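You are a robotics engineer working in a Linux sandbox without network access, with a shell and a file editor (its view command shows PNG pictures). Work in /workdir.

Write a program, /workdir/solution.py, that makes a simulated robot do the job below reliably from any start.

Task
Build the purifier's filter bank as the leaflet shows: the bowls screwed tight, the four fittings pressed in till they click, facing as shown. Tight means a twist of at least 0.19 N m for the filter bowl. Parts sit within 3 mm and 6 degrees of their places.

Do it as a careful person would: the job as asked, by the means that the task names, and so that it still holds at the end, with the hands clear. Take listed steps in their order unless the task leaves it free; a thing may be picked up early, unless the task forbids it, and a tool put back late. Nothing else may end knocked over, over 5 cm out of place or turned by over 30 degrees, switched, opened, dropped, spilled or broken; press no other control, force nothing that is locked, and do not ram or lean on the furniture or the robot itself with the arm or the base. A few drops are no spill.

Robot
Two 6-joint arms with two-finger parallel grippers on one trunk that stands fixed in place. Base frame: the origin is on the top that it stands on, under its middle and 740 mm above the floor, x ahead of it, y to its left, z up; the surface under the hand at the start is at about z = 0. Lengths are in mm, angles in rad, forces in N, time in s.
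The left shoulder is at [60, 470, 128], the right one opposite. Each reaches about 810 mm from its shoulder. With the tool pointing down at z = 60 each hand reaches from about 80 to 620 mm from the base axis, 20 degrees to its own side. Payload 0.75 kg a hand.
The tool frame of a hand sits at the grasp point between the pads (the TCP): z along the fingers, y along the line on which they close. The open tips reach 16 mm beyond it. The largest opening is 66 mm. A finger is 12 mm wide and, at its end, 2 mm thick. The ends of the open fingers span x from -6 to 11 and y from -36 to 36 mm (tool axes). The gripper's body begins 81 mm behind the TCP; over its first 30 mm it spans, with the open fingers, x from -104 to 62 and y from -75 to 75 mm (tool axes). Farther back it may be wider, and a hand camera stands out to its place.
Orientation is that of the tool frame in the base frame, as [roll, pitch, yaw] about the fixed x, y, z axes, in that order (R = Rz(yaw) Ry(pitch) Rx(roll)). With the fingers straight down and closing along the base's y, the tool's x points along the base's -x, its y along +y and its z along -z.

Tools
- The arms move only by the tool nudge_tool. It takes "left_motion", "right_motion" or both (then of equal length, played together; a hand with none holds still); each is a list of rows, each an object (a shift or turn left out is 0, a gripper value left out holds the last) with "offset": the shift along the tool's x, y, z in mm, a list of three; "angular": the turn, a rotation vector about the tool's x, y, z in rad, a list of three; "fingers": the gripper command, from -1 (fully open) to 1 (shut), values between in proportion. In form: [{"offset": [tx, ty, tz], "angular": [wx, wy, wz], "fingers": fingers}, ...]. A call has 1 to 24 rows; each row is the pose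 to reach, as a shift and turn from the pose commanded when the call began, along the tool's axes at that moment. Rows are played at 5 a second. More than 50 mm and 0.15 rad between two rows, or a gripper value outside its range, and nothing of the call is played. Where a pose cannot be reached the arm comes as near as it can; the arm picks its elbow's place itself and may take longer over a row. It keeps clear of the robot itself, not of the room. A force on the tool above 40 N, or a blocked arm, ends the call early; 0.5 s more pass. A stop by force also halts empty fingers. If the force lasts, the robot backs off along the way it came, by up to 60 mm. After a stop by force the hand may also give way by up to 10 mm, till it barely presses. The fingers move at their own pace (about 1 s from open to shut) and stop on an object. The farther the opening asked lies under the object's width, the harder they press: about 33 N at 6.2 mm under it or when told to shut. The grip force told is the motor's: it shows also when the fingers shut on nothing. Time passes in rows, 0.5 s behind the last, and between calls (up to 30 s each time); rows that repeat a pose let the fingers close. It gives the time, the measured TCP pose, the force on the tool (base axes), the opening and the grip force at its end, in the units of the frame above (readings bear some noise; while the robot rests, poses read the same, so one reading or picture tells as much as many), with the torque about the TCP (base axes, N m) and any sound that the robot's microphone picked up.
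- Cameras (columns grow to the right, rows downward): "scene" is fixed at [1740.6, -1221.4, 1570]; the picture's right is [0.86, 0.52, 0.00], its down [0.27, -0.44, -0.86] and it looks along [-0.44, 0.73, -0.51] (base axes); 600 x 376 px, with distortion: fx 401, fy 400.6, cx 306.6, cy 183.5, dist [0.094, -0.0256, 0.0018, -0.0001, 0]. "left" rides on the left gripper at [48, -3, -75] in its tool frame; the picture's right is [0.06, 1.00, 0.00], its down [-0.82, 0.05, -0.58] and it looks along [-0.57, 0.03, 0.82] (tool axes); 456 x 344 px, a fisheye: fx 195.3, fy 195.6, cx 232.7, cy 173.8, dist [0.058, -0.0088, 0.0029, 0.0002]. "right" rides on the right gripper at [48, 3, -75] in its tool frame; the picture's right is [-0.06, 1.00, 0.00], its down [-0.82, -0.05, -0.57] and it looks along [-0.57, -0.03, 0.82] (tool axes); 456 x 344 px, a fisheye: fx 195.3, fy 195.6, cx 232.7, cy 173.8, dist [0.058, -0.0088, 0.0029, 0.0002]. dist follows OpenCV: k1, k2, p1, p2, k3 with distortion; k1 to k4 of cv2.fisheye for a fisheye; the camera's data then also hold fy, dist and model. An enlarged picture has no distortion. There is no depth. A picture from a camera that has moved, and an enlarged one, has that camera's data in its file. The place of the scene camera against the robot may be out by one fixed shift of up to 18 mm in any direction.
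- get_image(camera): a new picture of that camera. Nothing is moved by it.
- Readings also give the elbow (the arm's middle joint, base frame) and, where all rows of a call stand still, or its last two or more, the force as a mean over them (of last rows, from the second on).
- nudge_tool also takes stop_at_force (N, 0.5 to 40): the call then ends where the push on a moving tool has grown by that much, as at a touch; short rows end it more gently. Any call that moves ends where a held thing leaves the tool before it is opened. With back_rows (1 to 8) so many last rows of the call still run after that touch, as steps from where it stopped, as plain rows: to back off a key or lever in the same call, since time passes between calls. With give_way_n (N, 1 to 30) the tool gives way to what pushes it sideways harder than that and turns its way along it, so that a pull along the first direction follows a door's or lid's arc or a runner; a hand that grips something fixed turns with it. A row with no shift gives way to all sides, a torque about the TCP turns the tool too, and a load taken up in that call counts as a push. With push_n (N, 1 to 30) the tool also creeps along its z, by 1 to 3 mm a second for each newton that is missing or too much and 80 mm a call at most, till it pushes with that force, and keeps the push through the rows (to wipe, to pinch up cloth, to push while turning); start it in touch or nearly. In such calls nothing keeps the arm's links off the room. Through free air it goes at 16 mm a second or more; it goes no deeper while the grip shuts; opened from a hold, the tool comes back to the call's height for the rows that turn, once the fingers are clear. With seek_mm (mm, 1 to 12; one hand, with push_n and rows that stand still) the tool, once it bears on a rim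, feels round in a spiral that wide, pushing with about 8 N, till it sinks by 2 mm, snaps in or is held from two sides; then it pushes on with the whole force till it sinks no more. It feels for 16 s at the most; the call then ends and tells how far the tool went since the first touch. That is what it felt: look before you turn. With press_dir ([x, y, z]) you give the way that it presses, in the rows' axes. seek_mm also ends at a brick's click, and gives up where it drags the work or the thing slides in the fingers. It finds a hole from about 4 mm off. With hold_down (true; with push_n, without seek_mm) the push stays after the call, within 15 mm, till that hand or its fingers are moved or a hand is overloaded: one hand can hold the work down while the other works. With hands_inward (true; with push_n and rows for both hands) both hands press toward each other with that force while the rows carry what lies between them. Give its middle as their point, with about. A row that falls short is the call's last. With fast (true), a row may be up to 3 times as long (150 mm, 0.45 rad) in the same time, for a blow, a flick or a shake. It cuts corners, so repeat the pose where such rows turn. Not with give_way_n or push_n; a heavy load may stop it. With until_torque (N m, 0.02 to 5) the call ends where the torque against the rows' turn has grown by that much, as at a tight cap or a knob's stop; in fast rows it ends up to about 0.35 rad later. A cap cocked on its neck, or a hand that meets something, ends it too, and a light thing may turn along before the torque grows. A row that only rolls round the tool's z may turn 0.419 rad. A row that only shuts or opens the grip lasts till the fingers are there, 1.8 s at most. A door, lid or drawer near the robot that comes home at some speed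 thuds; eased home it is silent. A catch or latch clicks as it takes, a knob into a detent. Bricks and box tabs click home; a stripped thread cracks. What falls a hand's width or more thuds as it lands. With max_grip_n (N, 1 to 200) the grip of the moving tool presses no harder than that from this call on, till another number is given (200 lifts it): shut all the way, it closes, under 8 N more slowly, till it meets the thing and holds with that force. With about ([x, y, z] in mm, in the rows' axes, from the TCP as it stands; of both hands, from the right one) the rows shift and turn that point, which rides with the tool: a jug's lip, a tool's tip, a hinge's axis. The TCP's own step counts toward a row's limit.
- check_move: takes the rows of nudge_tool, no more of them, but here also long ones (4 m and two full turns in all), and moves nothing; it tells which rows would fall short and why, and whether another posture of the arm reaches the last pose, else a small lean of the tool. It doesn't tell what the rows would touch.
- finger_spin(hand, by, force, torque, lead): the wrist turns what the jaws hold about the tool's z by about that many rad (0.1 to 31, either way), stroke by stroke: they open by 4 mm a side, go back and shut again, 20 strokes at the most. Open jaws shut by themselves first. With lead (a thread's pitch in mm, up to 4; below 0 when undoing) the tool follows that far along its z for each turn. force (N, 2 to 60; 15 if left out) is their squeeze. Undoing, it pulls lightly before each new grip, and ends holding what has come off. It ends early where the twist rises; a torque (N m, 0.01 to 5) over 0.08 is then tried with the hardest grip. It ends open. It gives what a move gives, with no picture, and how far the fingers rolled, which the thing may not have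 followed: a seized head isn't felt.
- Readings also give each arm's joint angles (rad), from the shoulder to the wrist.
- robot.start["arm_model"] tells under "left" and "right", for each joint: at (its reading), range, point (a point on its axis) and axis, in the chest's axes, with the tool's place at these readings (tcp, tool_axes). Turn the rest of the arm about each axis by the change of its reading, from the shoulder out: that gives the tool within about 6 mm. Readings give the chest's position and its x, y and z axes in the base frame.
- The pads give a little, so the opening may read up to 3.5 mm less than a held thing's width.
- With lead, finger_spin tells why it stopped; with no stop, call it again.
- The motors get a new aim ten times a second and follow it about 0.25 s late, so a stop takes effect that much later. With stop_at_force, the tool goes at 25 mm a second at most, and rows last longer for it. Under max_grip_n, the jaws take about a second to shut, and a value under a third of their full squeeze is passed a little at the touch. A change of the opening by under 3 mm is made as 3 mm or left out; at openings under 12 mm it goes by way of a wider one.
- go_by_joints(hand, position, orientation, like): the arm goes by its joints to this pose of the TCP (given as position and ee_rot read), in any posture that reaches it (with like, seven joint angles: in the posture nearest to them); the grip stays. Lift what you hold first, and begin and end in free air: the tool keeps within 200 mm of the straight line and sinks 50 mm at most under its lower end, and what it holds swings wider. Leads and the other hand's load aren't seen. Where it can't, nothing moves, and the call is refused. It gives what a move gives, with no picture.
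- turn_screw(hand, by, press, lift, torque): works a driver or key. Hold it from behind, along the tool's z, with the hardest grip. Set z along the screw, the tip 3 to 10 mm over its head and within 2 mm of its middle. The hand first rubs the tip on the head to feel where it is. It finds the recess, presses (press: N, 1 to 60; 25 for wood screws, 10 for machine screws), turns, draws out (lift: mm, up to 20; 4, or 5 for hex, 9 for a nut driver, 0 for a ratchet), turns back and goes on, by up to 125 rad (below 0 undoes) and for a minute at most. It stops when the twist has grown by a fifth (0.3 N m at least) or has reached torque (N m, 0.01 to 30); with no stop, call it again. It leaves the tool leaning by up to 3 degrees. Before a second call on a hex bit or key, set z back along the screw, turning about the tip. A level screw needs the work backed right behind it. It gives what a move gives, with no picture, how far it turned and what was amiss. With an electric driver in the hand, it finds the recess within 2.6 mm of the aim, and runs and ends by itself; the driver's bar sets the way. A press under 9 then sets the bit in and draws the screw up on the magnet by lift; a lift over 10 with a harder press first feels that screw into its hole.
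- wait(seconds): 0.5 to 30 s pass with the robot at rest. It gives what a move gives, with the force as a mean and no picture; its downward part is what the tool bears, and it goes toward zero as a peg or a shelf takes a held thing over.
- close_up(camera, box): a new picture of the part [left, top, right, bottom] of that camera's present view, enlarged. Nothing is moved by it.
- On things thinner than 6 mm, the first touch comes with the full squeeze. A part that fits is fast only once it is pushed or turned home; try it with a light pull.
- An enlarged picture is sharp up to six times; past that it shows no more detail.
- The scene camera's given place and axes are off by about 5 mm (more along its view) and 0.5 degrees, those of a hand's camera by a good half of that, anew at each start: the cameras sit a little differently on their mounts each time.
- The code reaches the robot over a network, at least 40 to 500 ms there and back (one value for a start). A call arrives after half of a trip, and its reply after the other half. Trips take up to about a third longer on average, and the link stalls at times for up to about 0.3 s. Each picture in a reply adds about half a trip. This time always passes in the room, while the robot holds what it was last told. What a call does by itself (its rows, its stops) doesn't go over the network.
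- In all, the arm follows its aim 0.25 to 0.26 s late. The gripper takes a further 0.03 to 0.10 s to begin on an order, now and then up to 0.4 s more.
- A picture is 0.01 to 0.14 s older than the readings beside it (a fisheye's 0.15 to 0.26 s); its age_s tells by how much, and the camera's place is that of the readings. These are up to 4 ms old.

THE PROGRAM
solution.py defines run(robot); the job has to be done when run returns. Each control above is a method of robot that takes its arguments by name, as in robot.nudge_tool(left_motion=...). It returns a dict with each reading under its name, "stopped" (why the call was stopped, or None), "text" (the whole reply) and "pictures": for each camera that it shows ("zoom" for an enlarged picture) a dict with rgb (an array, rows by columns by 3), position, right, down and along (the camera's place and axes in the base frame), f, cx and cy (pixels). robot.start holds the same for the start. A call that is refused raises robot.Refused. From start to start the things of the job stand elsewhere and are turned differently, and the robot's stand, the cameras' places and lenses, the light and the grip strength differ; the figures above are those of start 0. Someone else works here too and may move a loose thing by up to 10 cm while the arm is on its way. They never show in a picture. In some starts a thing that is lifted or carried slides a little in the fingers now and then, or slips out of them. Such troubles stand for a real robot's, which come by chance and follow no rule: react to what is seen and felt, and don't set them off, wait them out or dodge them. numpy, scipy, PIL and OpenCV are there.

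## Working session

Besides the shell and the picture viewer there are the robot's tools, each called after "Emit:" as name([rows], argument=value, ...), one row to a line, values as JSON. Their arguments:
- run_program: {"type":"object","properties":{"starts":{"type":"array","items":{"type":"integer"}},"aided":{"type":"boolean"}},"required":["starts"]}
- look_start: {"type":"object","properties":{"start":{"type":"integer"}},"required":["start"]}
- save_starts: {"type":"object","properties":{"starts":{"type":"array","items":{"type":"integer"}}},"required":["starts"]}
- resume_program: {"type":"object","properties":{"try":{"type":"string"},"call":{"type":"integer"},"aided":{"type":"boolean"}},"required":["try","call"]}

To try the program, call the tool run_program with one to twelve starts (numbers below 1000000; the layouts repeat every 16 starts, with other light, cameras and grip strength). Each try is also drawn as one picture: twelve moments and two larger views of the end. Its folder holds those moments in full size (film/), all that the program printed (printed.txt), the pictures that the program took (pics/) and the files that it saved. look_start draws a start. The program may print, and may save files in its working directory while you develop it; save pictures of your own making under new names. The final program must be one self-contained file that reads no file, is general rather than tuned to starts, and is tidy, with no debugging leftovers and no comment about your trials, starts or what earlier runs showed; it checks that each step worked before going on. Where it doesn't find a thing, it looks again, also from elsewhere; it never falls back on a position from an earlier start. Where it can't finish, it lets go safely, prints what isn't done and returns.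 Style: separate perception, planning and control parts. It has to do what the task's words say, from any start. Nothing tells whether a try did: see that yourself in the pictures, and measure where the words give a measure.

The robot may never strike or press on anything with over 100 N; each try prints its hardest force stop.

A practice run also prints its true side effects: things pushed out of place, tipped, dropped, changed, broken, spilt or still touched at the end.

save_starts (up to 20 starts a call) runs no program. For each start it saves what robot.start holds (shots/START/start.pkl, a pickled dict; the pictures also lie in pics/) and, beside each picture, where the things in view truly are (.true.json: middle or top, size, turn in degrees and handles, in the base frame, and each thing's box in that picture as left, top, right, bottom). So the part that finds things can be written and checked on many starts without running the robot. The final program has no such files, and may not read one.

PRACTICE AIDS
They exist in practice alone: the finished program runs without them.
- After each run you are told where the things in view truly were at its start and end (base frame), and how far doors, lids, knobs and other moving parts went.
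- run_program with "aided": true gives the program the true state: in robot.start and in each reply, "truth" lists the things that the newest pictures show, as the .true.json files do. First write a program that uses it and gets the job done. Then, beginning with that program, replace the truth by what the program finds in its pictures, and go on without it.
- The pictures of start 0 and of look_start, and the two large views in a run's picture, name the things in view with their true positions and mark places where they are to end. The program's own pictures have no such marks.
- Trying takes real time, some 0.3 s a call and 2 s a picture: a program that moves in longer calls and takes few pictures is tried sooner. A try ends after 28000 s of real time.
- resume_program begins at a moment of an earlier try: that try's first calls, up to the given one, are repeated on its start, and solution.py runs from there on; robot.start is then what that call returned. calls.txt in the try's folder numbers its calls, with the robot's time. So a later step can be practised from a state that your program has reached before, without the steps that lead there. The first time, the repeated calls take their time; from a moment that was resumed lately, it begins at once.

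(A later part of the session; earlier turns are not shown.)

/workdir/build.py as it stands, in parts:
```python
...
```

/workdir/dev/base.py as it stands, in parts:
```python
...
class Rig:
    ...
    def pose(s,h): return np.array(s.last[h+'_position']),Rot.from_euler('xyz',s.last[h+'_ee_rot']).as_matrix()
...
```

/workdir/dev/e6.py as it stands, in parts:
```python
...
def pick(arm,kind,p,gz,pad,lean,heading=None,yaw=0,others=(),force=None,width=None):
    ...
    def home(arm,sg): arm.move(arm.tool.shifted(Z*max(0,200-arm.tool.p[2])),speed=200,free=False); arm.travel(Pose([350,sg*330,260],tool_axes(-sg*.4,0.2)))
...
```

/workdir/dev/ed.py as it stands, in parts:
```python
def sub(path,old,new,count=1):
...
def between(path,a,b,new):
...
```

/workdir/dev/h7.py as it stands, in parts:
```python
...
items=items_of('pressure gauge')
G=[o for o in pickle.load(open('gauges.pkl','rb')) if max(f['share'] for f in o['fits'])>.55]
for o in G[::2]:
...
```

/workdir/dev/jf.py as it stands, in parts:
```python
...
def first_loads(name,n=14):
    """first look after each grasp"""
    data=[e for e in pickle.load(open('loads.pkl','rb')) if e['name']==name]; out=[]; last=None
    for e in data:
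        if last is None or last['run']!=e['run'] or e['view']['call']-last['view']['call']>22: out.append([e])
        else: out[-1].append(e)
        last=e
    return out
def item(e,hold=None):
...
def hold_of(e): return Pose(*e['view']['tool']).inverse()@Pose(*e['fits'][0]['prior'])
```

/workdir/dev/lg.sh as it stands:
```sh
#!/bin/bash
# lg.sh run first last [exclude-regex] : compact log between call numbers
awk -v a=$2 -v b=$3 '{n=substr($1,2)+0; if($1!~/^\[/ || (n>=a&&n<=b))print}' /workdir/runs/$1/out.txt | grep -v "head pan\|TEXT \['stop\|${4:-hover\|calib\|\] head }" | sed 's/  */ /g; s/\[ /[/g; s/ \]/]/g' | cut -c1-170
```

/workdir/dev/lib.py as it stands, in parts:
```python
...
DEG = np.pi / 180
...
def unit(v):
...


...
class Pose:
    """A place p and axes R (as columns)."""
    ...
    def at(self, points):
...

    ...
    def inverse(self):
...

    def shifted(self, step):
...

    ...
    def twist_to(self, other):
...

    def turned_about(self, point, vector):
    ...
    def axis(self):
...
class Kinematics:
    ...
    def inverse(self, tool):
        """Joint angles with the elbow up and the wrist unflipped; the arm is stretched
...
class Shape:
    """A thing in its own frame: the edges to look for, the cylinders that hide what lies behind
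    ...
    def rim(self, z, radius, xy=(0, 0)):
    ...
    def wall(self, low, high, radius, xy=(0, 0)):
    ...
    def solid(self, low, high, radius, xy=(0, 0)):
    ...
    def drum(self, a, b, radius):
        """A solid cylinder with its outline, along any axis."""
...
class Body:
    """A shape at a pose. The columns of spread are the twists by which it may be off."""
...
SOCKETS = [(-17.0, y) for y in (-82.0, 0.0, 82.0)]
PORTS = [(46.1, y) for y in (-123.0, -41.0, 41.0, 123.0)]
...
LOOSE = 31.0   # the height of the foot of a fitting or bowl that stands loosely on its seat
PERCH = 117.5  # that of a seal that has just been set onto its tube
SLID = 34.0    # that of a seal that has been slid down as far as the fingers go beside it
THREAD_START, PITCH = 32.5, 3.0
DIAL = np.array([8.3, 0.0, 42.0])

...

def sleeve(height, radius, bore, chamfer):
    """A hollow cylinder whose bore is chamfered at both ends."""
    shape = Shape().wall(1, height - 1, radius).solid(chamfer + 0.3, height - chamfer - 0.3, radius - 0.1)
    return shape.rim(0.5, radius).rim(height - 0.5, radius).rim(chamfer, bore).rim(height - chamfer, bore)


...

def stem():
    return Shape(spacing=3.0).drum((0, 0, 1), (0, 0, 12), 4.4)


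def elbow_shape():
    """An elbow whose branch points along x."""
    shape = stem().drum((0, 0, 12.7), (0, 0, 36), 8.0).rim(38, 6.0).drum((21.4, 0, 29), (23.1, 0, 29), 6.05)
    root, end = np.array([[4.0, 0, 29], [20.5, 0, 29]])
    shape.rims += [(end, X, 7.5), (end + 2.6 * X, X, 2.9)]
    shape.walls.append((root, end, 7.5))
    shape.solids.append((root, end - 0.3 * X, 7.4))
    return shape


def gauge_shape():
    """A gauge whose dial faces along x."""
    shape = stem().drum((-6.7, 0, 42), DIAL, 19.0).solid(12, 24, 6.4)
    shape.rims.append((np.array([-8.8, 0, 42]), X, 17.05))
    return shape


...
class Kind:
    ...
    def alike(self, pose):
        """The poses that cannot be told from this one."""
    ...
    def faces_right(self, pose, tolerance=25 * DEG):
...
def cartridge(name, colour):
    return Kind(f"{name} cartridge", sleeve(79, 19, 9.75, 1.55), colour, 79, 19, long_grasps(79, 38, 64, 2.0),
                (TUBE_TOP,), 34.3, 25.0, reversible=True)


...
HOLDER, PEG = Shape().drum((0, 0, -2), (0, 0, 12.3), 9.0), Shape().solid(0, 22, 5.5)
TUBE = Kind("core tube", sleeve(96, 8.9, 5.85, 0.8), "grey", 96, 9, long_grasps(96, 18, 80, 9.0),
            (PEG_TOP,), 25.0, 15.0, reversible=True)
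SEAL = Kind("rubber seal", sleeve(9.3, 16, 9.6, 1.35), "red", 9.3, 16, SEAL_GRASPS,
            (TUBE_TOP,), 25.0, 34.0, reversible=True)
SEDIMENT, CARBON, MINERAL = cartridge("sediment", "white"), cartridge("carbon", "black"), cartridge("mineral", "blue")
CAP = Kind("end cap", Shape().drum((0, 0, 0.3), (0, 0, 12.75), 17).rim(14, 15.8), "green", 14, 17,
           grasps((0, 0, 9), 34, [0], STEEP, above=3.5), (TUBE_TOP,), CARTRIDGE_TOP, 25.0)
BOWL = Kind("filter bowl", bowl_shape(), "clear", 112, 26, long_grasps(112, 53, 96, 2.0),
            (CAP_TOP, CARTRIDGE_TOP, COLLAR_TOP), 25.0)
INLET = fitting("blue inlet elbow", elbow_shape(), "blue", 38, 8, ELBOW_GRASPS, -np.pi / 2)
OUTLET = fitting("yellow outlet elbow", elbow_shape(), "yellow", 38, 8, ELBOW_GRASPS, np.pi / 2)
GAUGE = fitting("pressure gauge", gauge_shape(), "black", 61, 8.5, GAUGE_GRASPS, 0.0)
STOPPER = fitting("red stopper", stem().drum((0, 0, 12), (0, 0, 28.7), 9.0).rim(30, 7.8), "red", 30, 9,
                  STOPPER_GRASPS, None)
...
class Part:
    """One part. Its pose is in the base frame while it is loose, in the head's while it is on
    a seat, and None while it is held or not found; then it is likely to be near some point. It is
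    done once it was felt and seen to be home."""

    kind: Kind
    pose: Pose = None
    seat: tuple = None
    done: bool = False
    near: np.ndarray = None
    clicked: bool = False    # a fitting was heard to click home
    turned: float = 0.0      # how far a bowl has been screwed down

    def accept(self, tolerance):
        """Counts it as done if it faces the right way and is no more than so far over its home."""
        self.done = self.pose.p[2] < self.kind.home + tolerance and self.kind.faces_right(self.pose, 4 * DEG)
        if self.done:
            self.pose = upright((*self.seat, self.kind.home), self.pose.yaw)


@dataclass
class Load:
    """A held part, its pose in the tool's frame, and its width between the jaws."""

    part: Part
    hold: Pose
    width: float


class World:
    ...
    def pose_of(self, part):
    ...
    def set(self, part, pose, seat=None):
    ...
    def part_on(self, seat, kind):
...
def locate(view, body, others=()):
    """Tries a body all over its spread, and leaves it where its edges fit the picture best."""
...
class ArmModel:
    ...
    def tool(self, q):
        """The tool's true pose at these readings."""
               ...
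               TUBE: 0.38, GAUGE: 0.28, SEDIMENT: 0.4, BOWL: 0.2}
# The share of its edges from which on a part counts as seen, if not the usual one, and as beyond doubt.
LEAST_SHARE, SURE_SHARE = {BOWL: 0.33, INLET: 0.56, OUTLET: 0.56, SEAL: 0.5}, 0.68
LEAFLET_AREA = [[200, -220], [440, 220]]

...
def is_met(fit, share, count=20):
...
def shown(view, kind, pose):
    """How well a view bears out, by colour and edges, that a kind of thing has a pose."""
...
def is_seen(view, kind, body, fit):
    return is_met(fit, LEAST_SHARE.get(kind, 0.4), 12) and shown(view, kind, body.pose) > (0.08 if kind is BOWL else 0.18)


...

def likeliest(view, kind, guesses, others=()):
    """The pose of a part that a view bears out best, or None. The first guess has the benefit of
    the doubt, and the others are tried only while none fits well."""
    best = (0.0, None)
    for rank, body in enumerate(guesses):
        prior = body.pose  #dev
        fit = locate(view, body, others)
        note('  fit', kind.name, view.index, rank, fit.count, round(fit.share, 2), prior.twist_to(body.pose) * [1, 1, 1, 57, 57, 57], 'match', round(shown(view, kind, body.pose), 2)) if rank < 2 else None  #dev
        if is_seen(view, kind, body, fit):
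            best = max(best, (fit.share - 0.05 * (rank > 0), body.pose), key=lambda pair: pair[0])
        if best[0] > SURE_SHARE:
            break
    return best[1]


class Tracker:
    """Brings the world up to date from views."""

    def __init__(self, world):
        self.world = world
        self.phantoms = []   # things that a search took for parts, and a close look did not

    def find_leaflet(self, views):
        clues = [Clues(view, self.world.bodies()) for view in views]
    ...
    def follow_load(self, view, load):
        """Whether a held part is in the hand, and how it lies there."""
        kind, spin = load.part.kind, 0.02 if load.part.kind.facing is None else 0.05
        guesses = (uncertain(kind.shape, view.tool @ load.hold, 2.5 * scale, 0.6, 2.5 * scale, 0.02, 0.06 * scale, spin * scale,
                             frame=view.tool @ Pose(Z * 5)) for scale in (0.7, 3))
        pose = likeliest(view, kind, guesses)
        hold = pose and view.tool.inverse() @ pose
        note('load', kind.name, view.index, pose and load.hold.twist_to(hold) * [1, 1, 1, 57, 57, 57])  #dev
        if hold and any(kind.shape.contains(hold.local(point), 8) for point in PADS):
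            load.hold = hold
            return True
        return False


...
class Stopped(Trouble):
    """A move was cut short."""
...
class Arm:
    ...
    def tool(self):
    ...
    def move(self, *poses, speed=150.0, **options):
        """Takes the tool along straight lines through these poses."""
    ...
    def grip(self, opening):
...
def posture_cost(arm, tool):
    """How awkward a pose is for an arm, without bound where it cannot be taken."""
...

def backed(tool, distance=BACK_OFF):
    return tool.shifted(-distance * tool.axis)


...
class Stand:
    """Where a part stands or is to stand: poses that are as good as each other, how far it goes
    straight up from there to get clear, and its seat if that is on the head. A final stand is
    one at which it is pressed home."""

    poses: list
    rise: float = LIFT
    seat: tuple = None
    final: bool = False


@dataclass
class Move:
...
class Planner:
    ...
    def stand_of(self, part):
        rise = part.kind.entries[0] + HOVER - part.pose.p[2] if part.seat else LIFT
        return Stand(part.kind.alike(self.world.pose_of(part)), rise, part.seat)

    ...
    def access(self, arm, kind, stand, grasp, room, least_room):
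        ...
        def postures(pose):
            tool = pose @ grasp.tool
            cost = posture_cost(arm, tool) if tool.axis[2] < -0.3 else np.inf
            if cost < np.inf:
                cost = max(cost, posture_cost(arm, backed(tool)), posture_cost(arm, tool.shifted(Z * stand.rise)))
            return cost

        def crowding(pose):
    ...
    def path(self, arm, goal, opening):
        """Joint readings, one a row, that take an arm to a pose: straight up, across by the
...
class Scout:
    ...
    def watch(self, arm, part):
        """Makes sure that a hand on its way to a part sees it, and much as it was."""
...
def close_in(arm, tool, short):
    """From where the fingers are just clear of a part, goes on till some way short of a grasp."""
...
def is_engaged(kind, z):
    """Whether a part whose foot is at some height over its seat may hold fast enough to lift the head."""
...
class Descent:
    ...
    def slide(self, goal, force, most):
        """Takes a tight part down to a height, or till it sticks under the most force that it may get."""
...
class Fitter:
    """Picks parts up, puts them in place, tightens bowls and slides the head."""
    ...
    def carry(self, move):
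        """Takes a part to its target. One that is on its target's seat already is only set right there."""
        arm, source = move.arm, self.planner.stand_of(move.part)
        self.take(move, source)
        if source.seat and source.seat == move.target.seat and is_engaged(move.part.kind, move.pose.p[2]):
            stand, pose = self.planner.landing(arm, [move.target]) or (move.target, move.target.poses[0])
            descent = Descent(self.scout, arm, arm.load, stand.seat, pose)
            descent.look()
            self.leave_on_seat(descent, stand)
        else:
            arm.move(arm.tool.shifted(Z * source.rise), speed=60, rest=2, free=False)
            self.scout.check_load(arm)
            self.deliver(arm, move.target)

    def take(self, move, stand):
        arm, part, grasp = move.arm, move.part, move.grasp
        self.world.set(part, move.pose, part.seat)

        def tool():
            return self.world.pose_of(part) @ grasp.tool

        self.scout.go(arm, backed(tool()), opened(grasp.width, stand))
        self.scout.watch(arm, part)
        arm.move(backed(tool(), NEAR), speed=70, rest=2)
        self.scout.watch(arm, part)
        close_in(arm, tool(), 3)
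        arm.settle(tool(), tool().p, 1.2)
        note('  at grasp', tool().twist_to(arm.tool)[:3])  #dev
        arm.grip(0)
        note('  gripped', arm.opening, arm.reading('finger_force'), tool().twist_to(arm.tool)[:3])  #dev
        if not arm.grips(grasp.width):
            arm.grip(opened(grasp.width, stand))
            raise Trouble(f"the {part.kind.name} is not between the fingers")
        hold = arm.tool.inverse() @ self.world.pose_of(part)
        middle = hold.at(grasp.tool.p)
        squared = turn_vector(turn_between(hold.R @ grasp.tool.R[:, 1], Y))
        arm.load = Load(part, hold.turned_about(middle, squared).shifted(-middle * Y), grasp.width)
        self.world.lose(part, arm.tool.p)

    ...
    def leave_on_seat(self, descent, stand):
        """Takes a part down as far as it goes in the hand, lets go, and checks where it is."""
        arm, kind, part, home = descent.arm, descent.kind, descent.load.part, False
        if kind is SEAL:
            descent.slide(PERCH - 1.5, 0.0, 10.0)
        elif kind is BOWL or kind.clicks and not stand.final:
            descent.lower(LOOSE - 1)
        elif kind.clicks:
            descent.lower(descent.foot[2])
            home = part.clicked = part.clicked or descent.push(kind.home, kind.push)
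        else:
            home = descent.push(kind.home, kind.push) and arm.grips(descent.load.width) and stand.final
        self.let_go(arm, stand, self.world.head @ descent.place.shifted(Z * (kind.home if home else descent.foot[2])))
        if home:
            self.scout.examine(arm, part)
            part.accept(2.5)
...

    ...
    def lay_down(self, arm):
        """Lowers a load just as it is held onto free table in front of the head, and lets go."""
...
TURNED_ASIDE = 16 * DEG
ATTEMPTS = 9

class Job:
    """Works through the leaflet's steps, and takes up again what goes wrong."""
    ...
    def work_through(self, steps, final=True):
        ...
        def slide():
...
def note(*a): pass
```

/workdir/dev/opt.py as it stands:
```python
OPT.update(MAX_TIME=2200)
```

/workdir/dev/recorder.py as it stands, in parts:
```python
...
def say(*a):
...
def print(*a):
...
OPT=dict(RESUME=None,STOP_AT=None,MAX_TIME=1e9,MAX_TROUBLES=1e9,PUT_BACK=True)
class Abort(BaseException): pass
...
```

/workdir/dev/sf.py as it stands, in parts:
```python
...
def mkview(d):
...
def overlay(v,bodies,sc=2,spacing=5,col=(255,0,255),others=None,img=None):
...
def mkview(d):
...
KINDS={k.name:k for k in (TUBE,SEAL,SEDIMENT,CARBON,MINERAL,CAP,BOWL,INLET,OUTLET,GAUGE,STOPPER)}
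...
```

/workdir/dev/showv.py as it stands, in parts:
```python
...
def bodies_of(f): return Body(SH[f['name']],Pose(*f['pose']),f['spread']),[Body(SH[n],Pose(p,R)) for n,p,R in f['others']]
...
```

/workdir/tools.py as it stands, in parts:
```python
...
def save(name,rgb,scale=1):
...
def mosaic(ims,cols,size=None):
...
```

```bash
cd /workdir; export OMP_NUM_THREADS=1; grep -n "def twist_length" -A4 src/10_geometry.py; cat src/22_hand.py | sed -n 45,91p; python3 - <<'E'
import sys; sys.path.insert(0,'dev')
from ed import *
f='24_things.py'
sub(f,'DIAL = np.array([8.3, 0.0, 42.0])','DIAL = np.array([9.4, 0.0, 42.0])')
sub(f,'''def sleeve(height, radius, bore, chamfer):
    """A hollow cylinder whose bore is chamfered at both ends."""
    shape = Shape().wall(1, height - 1, radius).solid(chamfer + 0.3, height - chamfer - 0.3, radius - 0.1)
    return shape.rim(0.5, radius).rim(height - 0.5, radius)''','''def sleeve(height, radius, bore, chamfer):
    """A hollow cylinder whose bore is chamfered at both ends."""
    shape = Shape().wall(1, height - 1, radius).solid(chamfer + 0.3, height - chamfer - 0.3, radius - 0.1)
    return shape.rim(0.6, radius).rim(height - 0.6, radius)''')
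sub(f,'''def stem():
    return Shape(spacing=3.0).drum((0, 0, 1), (0, 0, 12), 4.4)''','''def stem():
    return Shape(spacing=3.0).drum((0, 0, 1.1), (0, 0, 12.8), 4.67)''')
sub(f,'stem().drum((0, 0, 12.7), (0, 0, 36), 8.0).rim(38, 6.0).drum((21.4, 0, 29)','stem().drum((0, 0, 12.8), (0, 0, 36), 8.0).rim(38, 6.0).drum((21.5, 0, 29)')
sub(f,'''    shape = stem().drum((-6.7, 0, 42), DIAL, 19.0).solid(12, 24, 6.4)
    shape.rims.append((np.array([-8.8, 0, 42]), X, 17.05))''','''    shape = stem().drum((-7, 0, 42), (8.1, 0, 42), 19.0).solid(12.8, 24, 6.4)
    shape.rims += [(np.array([-9.0, 0, 42]), X, 17.0), (DIAL, X, 17.0)]''')
sub(f,'sleeve(79, 19, 9.75, 1.55)','sleeve(79, 19.1, 9.85, 1.65)')
sub(f,'sleeve(96, 8.9, 5.85, 0.8)','sleeve(96, 8.9, 5.85, 0.95)')
sub(f,'drum((0, 0, 0.3), (0, 0, 12.75), 17).rim(14, 15.8)','drum((0, 0, 0.4), (0, 0, 12.9), 17).rim(14, 15.7)')
sub(f,'stem().drum((0, 0, 12), (0, 0, 28.7), 9.0).rim(30, 7.8), "red", 30, 9,','stem().drum((0, 0, 13.45), (0, 0, 28.55), 9.05).rim(29.4, 7.3), "red", 29.4, 9,')
sub(f,'''    turned: float = 0.0      # how far a bowl has been screwed down

    def accept(self, tolerance):
        """Counts it as done if it faces the right way and is no more than so far over its home."""
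        self.done = self.pose.p[2] < self.kind.home + tolerance and self.kind.faces_right(self.pose, 4 * DEG)
''','''    turned: float = 0.0      # how far a bowl has been screwed down
    misses: tuple = ()       # the tool's poses, about its middle, at which it could not be gripped

    @property
    def centred(self):
        """Whether its foot is on its seat, and not beside that."""
        return bool(self.seat) and np.linalg.norm(self.pose.p[:2] - self.seat) < 6.5

    def accept(self, tolerance):
        """Counts it as done if it stands and faces as it should, no more than so far over its home."""
        self.done = (self.centred and self.pose.axis[2] > np.cos(7 * DEG) and self.kind.faces_right(self.pose, 4 * DEG)
                     and self.pose.p[2] < self.kind.home + tolerance)
''')
f='45_tracking.py'
sub(f,'''# The share of its edges from which on a part counts as seen, if not the usual one, and as beyond doubt.
LEAST_SHARE, SURE_SHARE = {BOWL: 0.33, INLET: 0.56, OUTLET: 0.56, SEAL: 0.5}, 0.68
''','''# The share of its edges and the match from which on a close view shows a part, and the share that leaves no doubt.
LEAST_FIT = {SEAL: (0.5, 0.18), OUTLET: (0.56, 0.18), INLET: (0.56, 0.18), STOPPER: (0.45, 0.18), CAP: (0.45, 0.15),
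             MINERAL: (0.42, 0.25), CARBON: (0.42, 0.25), TUBE: (0.48, 0.28), GAUGE: (0.46, 0.18), SEDIMENT: (0.42, 0.18),
             BOWL: (0.33, 0.08)}
SURE_SHARE = 0.66
''')
sub(f,'''    return is_met(fit, LEAST_SHARE.get(kind, 0.4), 12) and shown(view, kind, body.pose) > (0.08 if kind is BOWL else 0.18)''',
'''    least_share, least_match = LEAST_FIT[kind]
    return is_met(fit, least_share, 12) and shown(view, kind, body.pose) > least_match''')
between(f,'def likeliest','class Tracker','''def likeliest(view, kind, guesses, others=()):
    """The pose of a part that a view bears out best, or None. The first guess has the benefit of the
    doubt, as has a fit that stays near its guess. The others are tried only while none fits well."""
    best = (0.0, None)
    for rank, body in enumerate(guesses):
        prior = body.pose
        fit = locate(view, body, others)
        note('  fit', kind.name, view.index, rank, fit.count, round(fit.share, 2), prior.twist_to(body.pose) * [1, 1, 1, 57, 57, 57], 'match', round(shown(view, kind, body.pose), 2)) if rank < 2 else None  #dev
        if is_seen(view, kind, body, fit):
            doubt = 0.05 * (rank > 0) + 0.012 * np.linalg.norm(body.pose.at(kind.middle) - prior.at(kind.middle))
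            best = max(best, (fit.share - doubt, body.pose), key=lambda pair: pair[0])
        if best[0] > SURE_SHARE:
            break
    return best[1]


''')
f='80_skills.py'
sub(f,'descent.slide(PERCH - 1.5, 0.0, 10.0)','descent.slide(PERCH, 0.0, 5.0)')
sub('24_things.py','PERCH = 117.5 ','PERCH = 118.0 ')
sub(f,"if source.seat and source.seat == move.target.seat and is_engaged(move.part.kind, move.pose.p[2]):","if stays:")
sub(f,'''        arm, source = move.arm, self.planner.stand_of(move.part)
''','''        arm, source = move.arm, self.planner.stand_of(move.part)
        stays = move.part.centred and source.seat == move.target.seat and is_engaged(move.part.kind, move.pose.p[2])
''')
sub(f,'''        self.scout.watch(arm, part)
        close_in(arm, tool(), 3)
''','''        self.scout.watch(arm, part)
        part.misses += (tool().shifted(-self.world.pose_of(part).at(part.kind.middle)),)
        close_in(arm, tool(), 3)
''')
sub(f,'''        hold = arm.tool.inverse() @ self.world.pose_of(part)
''','''        part.misses, hold = (), arm.tool.inverse() @ self.world.pose_of(part)
''')
f='60_planning.py'
sub(f,'''    one at which it is pressed home."""
''','''    one at which it is pressed home. The misses are those of the part that stands there."""
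''')
sub(f,'''    final: bool = False

''','''    final: bool = False
    misses: tuple = ()

''')
sub(f,'return Stand(part.kind.alike(self.world.pose_of(part)), rise, part.seat)','return Stand(part.kind.alike(self.world.pose_of(part)), rise, part.seat, misses=part.misses)')
sub(f,'''posture_cost(arm, tool.shifted(Z * stand.rise)))
            return cost
''','''posture_cost(arm, tool.shifted(Z * stand.rise)))
            return cost + sum(repeat_cost(tool.shifted(-pose.at(kind.middle)), miss) for miss in stand.misses)
''')
sub(f,'''def backed(tool''','''def repeat_cost(tool, miss):
    """How much speaks against a pose for being like one at which a grasp has failed."""
    twist = miss.twist_to(tool)
    return 4 * max(1 - np.linalg.norm(twist[:3]) / 25 - np.linalg.norm(twist[3:]), 0)


def backed(tool''')
sub('90_job.py','ATTEMPTS = 9','ATTEMPTS = 16')
E
python3 build.py dev dev/opt.py; cd dev; cat > h11.py <<'E'
from jf import *
from collections import defaultdict
groups={n:first_loads(n) for n in ('red stopper','pressure gauge','blue inlet elbow','core tube','mineral cartridge')}
groups['red stopper']=[]
St=[o for o in pickle.load(open('stoppers.pkl','rb')) if o['load']]
for o in St:
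    g=groups['red stopper']
    if not g or g[-1][-1]['run']!=o['run'] or o['view']['call']-g[-1][-1]['view']['call']>22: g.append([o])
    else: g[-1].append(o)
import lib; lib.note=lambda *a:None
for n,G in groups.items():
    kind=KINDS[n]; ch=[];later=[]; none=0
    for g in G if n=='red stopper' else [g for g in G if g[0]['run'][:3]=='027'][:30]:
        load=Load(Part(kind),hold_of(g[0]),0); h0=load.hold
        for i,e in enumerate(g[:4]):
            v=item(e)[0]; v.index=e['k']; before=load.hold
            if not Tracker(None).follow_load(v,load): none+=1
            d=np.linalg.norm(load.hold.p-before.p); (later if i else ch).append(d)
            if d>3.5: print(' ',n,e['run'],e['k'],i,(load.hold.p-before.p).round(1))
    print(n,len(ch),'first',np.percentile(ch,[50,90,100]).round(1),'later',np.percentile(later,[50,90,100]).round(1),'none',none)
E
python3 h11.py
```

```text
36:def twist_length(twist):
37-    return max(np.linalg.norm(twist[:3]), 290 * np.linalg.norm(twist[3:]))
38-
39-
40-class Pose:
    """Points on the hand, each with the room that it needs round it."""
    fingers = np.vstack([finger_section(z, opening, side, count=3 if z > -15 else 4)
                         for z in (15.5, 8, 0, -10, -20, -35, -50, -62) for side in (-1, 1)])
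    body = np.vstack([box_points(spans, 17 if spans[2][0] > -150 else 34) for spans in HAND_BOXES])
    points = np.vstack([fingers, body])
    return points, np.interp(-points[:, 2], [-12, 0, 70], [0, 0.7, 4])


@dataclass(eq=False)
class Grasp:
    """The tool's pose in a thing's frame, the thing's width between the jaws, and how poor a
    choice it is."""

    tool: Pose
    width: float
    cost: float = 0.0


def grasps(point, width, headings, leans, pad=3.0, above=-99.0, cost=0.0):
    """Grasps with level jaws that hold a point of a thing at z = pad of the tool, or nearer to the
    tips where these have to stay above some height of the thing. Angles are in degrees."""
    found = []
    for heading, lean in product(headings, leans):
        R, depth = tool_axes(heading * DEG, lean * DEG), pad
        if abs(lean) < 80:
            free = point[2] - above - TIP_HALF_WIDTH * abs(np.sin(lean * DEG))
            depth = max(pad, TIP_Z - free / np.cos(lean * DEG))
        awkward = ((abs(lean) - 15) / 40) ** 2 + 0.7 * (lean < 0)
        found.append(Grasp(Pose(point - R @ [TIP_X, 0, depth], R), width, cost + awkward))
    return found


def corner_grasps(point, width):
    """Leaning grasps in which the lowest corners of the fingertips lie beside a point."""
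    return [Grasp(Pose(point - R @ (TIP_X + TIP_HALF_WIDTH, 0, TIP_Z), R), width, (lean / 25) ** 2)
            for lean in (10, 16, 22, 28, 34, 40) for R in [tool_axes(0, lean * DEG)]]


def rim_grasps(point, width, headings, leans, pad, cost):
    """Grasps across a cylinder that lies along x, for which the jaws need not be level."""
    found = []
    for heading, lean, side in product(headings, leans, (1, -1)):
        fingers = tool_axes(heading * DEG, lean * DEG)[:, 2]
        jaws = side * unit(np.cross(X, fingers))
        R = np.array([np.cross(jaws, fingers), jaws, fingers]).T
        found.append(Grasp(Pose(point - R @ [TIP_X, 0, pad], R), width, cost + (lean / 60) ** 2))
    return found
red stopper 15 first [1.9 2.4 3.5] later [0.1 0.6 2.3] none 0
  pressure gauge 027_start59 36 0 [ 2.1  0.1 13.6]
  pressure gauge 027_start65 40 0 [-11.3   1.7   4.9]
  pressure gauge 027_start67 47 0 [4.7 0.  5.2]
pressure gauge 21 first [ 1.4  7.  13.8] later [0.1 1.8 3.2] none 0
  blue inlet elbow 027_start32 24 0 [-1.7  0.   3.9]
  blue inlet elbow 027_start46 24 0 [-2.2  0.4  3.4]
  blue inlet elbow 027_start65 28 1 [ 3.2 -0.   1.4]
blue inlet elbow 28 first [0.9 1.6 4.3] later [0.1 0.2 3.5] none 0
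  core tube 027_start32 51 3 [-22.1   0.1  16.2]
  core tube 027_start45 54 1 [ 2.8  0.5 -2.4]
  core tube 027_start46 43 1 [ 3.2  0.  -2.7]
  core tube 027_start46 45 2 [-3.1 -0.1  2.8]
  core tube 027_start54 57 1 [ 2.9  0.4 -2.2]
  core tube 027_start54 65 3 [-25.7   0.4  14.1]
  core tube 027_start55 65 3 [-14.7   0.3   6.6]
  core tube 027_start65 58 3 [-26.    0.3  12.7]
core tube 30 first [1.2 2.3 3.3] later [ 0.3  3.7 29.4] none 0
  mineral cartridge 027_start58 143 1 [ 2.2 -0.2  4.1]
mineral cartridge 12 first [1.1 1.9 2.1] later [0.2 1.6 4.6] none 0
```

```bash
cd /workdir; export OMP_NUM_THREADS=1; python3 - <<'E'
import sys; sys.path.insert(0,'dev')
from ed import *
sub('24_things.py','''    """A held part, its pose in the tool's frame, and its width between the jaws."""

    part: Part
    hold: Pose
    width: float
''','''    """A held part, its pose in the tool's frame, its width between the jaws, and if that pose was seen."""

    part: Part
    hold: Pose
    width: float
    seen: bool = False
''')
sub('45_tracking.py','for scale in (0.7, 3))','for scale in ((0.25, 1, 3) if load.seen else (0.7, 3)))')
sub('45_tracking.py','            load.hold = hold\n','            load.hold, load.seen = hold, True\n')
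E
python3 build.py dev dev/opt.py; cd dev; cat > h11.py <<'E'
from jf import *
from showv import bodies_of
import lib; lib.note=lambda *a:None
data=[e for e in pickle.load(open('loads.pkl','rb')) if e['run'][:3]=='027']
for n in ('core tube','mineral cartridge','filter bowl'):
    G=[]
    for e in data:
        if e['name']!=n: continue
        p=G and G[-1][-1]
        if p and p['run']==e['run'] and any(np.linalg.norm((Pose(*p['view']['tool']).inverse()@Pose(*f['pose'])).p-hold_of(e).p)<.05 for f in p['fits']): G[-1].append(e)
        else: G.append([e])
    kind=KINDS[n]; ch=[];later=[]; none=0
    for g in G[:36]:
        load=Load(Part(kind),hold_of(g[0]),0)
        for i,e in enumerate(g[:4]):
            v=item(e)[0]; v.index=e['k']; before=load.hold
            if not Tracker(None).follow_load(v,load): none+=1
            d=np.linalg.norm(load.hold.p-before.p); (later if i else ch).append(d)
            if d>3: print(' ',n,e['run'][-2:],e['k'],i,(load.hold.p-before.p).round(1))
    print(n,len(ch),'first',np.percentile(ch,[50,90,100]).round(1),'later',np.percentile(later,[50,90,100]).round(1),'none',none)
out=[]
for o in pickle.load(open('gauges.pkl','rb')):
    f=o['fits'][0]
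    if f['prior'][0][2]>15: continue
    v=o['view']; v['rgb']=cv2.imdecode(v['png'],1); b,others=bodies_of(f); old=b.pose; b.pose=Pose(*f['prior']); fit=locate(mkview(v),b,others)
    t=[t for t in v['truth'] if 'gauge' in t['name']][0]
    out.append(f"{o['run'][-2:]}/{o['k']} {f['share']:.2f}>{fit.share:.2f} {(old.at(GAUGE.middle)-t['centre']).round().astype(int).tolist()}>{(b.pose.at(GAUGE.middle)-t['centre']).round().astype(int).tolist()}".replace(', ',','))
print(' | '.join(out))
E
python3 h11.py
```

```text
  core tube 32 42 0 [-2.  -0.7  2.6]
  core tube 45 54 1 [ 2.9  0.5 -2.8]
  core tube 54 56 0 [-2.5 -0.6  1.7]
  core tube 57 65 0 [-3.  -0.1  1. ]
core tube 36 first [1.1 2.6 3.3] later [0.2 0.9 4.1] none 0
mineral cartridge 14 first [1.  1.8 2.1] later [0.2 0.6 1.8] none 0
  filter bowl 55 251 0 [ 4.5  0.5 -1.5]
  filter bowl 57 188 0 [-0.5 -0.2 -4.4]
  filter bowl 57 189 1 [ 0.7 -0.   3.3]
  filter bowl 57 250 0 [-1.3 -0.1  4.1]
  filter bowl 57 255 3 [-1.3  0.5  2.8]
  filter bowl 58 212 0 [-0.4 -0.1 -3.1]
  filter bowl 59 247 0 [2.5 0.7 1.6]
  filter bowl 59 248 1 [-2.1 -0.2  3.3]
filter bowl 29 first [1.  3.4 4.8] later [0.2 1.7 3.9] none 0Traceback (most recent call last):
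  File "/workdir/dev/h11.py", line 26, in <module>
    t=[t for t in v['truth'] if 'gauge' in t['name']][0]
      ~~~~~~~~~~~~~~~~~~~~~~~~~~~~~~~~~~~~~~~~~~~~~~~^^^
IndexError: list index out of range
```

```bash
cd /workdir/dev; export OMP_NUM_THREADS=1; python3 - <<'E'
s=open('h11.py').read()
s=s.replace("for n in ('core tube','mineral cartridge','filter bowl'):","for n in ():").replace("t=[t for t in v['truth'] if 'gauge' in t['name']][0]","t=([t for t in v['truth'] if 'gauge' in t['name']] or [dict(centre=np.array(f['prior'][0])+[0,0,30])])[0]")
open('h12.py','w').write(s)
E
python3 h12.py; bash lg.sh 027_start59 90 104 | grep gauge;  python3 showv.py 027_start59 3 0.8 34o 35o 36o
```

```text
32/31 0.59>0.57 [0,-2,-1]>[0,-3,-2] | 32/32 0.67>0.68 [2,0,1]>[2,0,1] | 45/42 0.76>0.72 [0,-1,0]>[0,-1,0] | 45/43 0.66>0.69 [0,0,1]>[1,0,1] | 46/31 0.52>0.64 [-1,-1,0]>[1,-1,1] | 46/32 0.68>0.69 [1,0,0]>[1,0,0] | 53/45 0.49>0.66 [3,-2,0]>[4,-2,0] | 53/46 0.67>0.67 [4,-2,0]>[4,-2,0] | 54/45 0.65>0.70 [-2,0,-1]>[-1,0,-1] | 54/46 0.54>0.69 [0,0,1]>[1,0,1] | 55/45 0.63>0.67 [-2,-5,-1]>[-2,-5,-1] | 55/46 0.51>0.65 [0,-4,-1]>[-1,-5,-1] | 57/45 0.64>0.62 [-2,0,1]>[-1,0,1] | 57/46 0.54>0.57 [0,0,0]>[1,0,0] | 58/45 0.75>0.70 [0,-2,2]>[1,-1,2] | 58/46 0.57>0.58 [-1,0,1]>[-1,0,1] | 59/34 0.61>0.63 [0,-1,1]>[1,-1,1] | 59/35 0.63>0.68 [2,0,1]>[1,0,0] | 63/34 0.68>0.68 [1,0,1]>[1,0,1] | 63/35 0.67>0.69 [0,0,1]>[0,0,1] | 65/34 0.46>0.63 [-1,-1,0]>[0,-1,0] | 65/35 0.39>0.70 [3,2,1]>[2,0,1] | 65/36 0.37>0.70 [1,7,-2]>[2,0,1] | 65/37 0.71>0.72 [2,1,1]>[2,1,1] | 65/38 0.52>0.55 [-1,-1,0]>[-1,-1,1] | 65/39 0.41>0.71 [1,8,-1]>[1,0,1] | 67/45 0.57>0.63 [0,4,2]>[0,-1,-1] | 67/46 0.67>0.66 [0,-5,-3]>[0,-5,-3]
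[97 176s] === STEP pressure gauge -41.0 False
[99 180s] fit pressure gauge 34 0 166 0.61 [-0.2 -1. 0.7 0.1 0.8 -0.9] match 0.3
[99 180s] loose pressure gauge 34 [-0.2 -1. 0.7 0.1 0.8 -0.9]
[101 182s] fit pressure gauge 35 0 137 0.63 [1.9 0.4 0.2 -0. -0.5 2.9] match 0.27
[101 182s] loose pressure gauge 35 [1.9 0.4 0.2 -0. -0.5 2.9]
```

View /workdir/view/a.png

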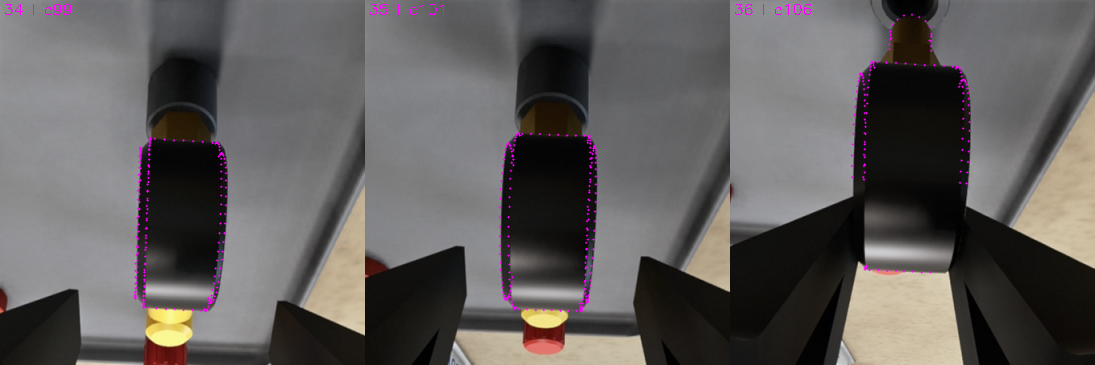

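```bash
cd /workdir/dev; export OMP_NUM_THREADS=1; cat > h13.py <<'E'
from jf import *
import lib; lib.note=lambda *a:print(*a)
data=pickle.load(open('loads.pkl','rb')); ims=[]
for r,k in (('027_start59',36),('027_start65',40),('027_start67',47)):
    e=[e for e in data if e['run']==r and e['k']==k][0]; v=item(e)[0]; v.index=k; load=Load(Part(GAUGE),hold_of(e),0); print([round(f['share'],2) for f in e['fits']])
    ims.append(overlay(v,[Body(GAUGE.shape,v.tool@load.hold)],1,8,col=(0,255,0))); Tracker(None).follow_load(v,load); ims[-1]=overlay(v,[Body(GAUGE.shape,v.tool@load.hold)],1,8,img=ims[-1])
save('a.png',mosaic(ims,3))
E
python3 h13.py
```

```text
[0.3, 0.63]
  fit pressure gauge 36 0 141 0.3 [-0.35  1.33 -4.74 -0.66  1.52  0.69] match 0.16
  fit pressure gauge 36 1 140 0.67 [ -0.36  -6.04 -12.36  -8.25   0.7    0.06] match 0.33
load pressure gauge 36 [ 2.15  0.13 13.6   0.14 -8.28 -0.09]
[0.33, 0.61]
  fit pressure gauge 40 0 133 0.35 [ 2.24 -3.68  2.32 -0.68 -2.32 -0.87] match 0.15
  fit pressure gauge 40 1 123 0.6 [  0.4  -12.19   2.47  -4.66  -1.11  -0.12] match 0.28
load pressure gauge 40 [-11.31   1.65   4.92  -1.2   -4.51   1.05]
[0.56, 0.46]
  fit pressure gauge 47 0 141 0.57 [-0.26  2.92 -4.4   1.15 -1.23 -3.29] match 0.34
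  fit pressure gauge 47 1 146 0.64 [-0.07 -0.27 -7.01 -2.19 -0.37 -0.29] match 0.35
load pressure gauge 47 [ 4.74  0.03  5.17 -0.05 -2.18  0.51]
```

View /workdir/view/a.png

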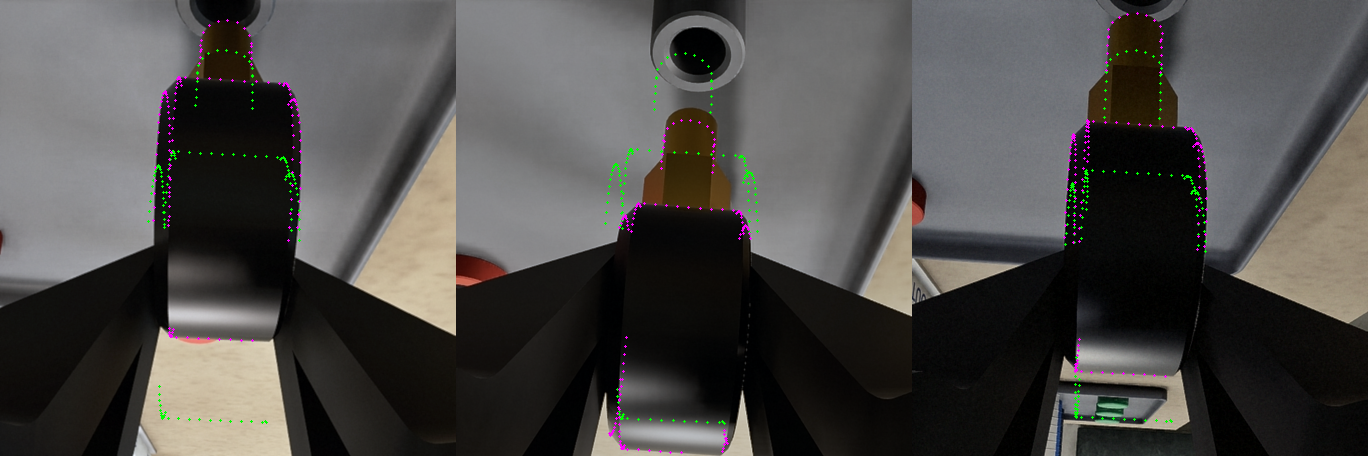

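```bash
cd /workdir; export OMP_NUM_THREADS=1; cat > dev/x_drop.py <<'E'
_rng=[None]; _todrop=set()
_deliver=Fitter.deliver
def _deliver2(self,arm,target):
    part=arm.load.part
    if part in _todrop:
        _todrop.discard(part); r=_rng[0]
        toward=unit((self.world.head.p-arm.tool.p)*[1,1,0])
        step=Z*r.uniform(15,60)+toward*r.uniform(5,35)+np.r_[r.uniform(-10,10,2),0]
        tool=arm.tool.shifted(step); tool=tool.turned_about(tool.p,tool.R[:,1]*r.uniform(-.2,.2))
        arm.move(tool,speed=100); arm.grip(min(arm.opening+20,66)); arm.grip(0)
        say('DROPPED',part.kind.name,step)
        raise Stopped('test drop')
    return _deliver(self,arm,target)
Fitter.deliver=_deliver2
_advance=Job.advance
def _advance2(self,kind,seat,final):
    there=self.world.part_on(seat,kind)
    if kind is BOWL and there and there.pose.p[2]<THREAD_START+3: return True
    return _advance(self,kind,seat,final)
Job.advance=_advance2
def _build(self):
    _rng[0]=r=np.random.default_rng(int(abs(self.home.p[1])*1000)); w=self.world
    i=int(r.integers(3)); s=SOCKETS[i]
    fit=[(INLET,PORTS[0]),(GAUGE,PORTS[1]),(OUTLET,PORTS[3]),(STOPPER,PORTS[2])]; fit=[fit[j] for j in sorted(r.permutation(4)[:3])]
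    for kind,seat in fit+[(TUBE,s),((SEDIMENT,CARBON,MINERAL)[i],s),(CAP,s),(BOWL,s)]:
        parts=[p for p in w.parts if p.kind is kind]; pick=parts[int(r.integers(len(parts)))]
        for p in parts: p.done=p is not pick
        _todrop.add(pick)
        try: self.work_through([(kind,seat)]); say('RESULT ok',kind.name)
        except (Trouble,Hopeless) as t:
            say('RESULT FAILED',kind.name,t)
            for a in self.arms:
                if a.load:
                    with suppress(Trouble): self.fitter.lay_down(a)
            if not pick.pose: w.parts.remove(pick)
            if kind is TUBE: break
    raise Abort()
Job.build=_build
OPT.update(MAX_TIME=1500)
E
python3 build.py dev dev/opt.py dev/x_drop.py; sed -n 1,25p dev/fake.py | cut -c1-160
```

```text
"""runs the whole job against a kinematic fake: fake.py start.."""
import sys,time,pickle,types,os
sys.path[:0]=['/workdir','/workdir/dev']
import lib
from lib import *
from tools import load
np.set_printoptions(suppress=True,linewidth=200,precision=1)
class Fake:
    class Refused(Exception): pass
    def __init__(s,k):
        s.start=load(k); s.r=dict(s.start); s.t=0; s.calls=0; s.pics=0; s.least={}
        s.kin={d:Kinematics(np.add(s.start['chest position'],s.start['arm_model'][d]['point'][1])) for d in ('left','right')}
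        s.cmd={d:Pose(s.r[d+'_position'],Rotation.from_euler('xyz',s.r[d+'_ee_rot']).as_matrix()) for d in s.kin}
        s.q={d:s.kin[d].inverse(s.cmd[d]) for d in s.kin}
    def to(s,d,pose):
        s.cmd[d]=pose; aim=s.kin[d].inverse(pose)+Arm.SAG
        assert s.kin[d].stretch(pose)<604,('reach',s.kin[d].stretch(pose))
        s.q[d]=np.clip(s.q[d],aim-Arm.BAND,aim+Arm.BAND); p=s.kin[d].forward(s.q[d])
        s.r[d+'_position']=p.p; s.r[d+'_ee_rot']=Rotation.from_matrix(p.R).as_euler('xyz')
    def reply(s,dt): s.t+=dt; s.calls+=1; s.r.update(stopped=None,time=s.t); return dict(s.r)
    def go_by_joints(s,hand,position,orientation): s.to(hand,Pose(position,Rotation.from_euler('xyz',orientation).as_matrix())); return s.reply(2)
    def nudge_tool(s,**k):
        for d in s.kin:
            base=s.cmd[d]; last=base
            for row in k.get(d+'_motion',[]):
```

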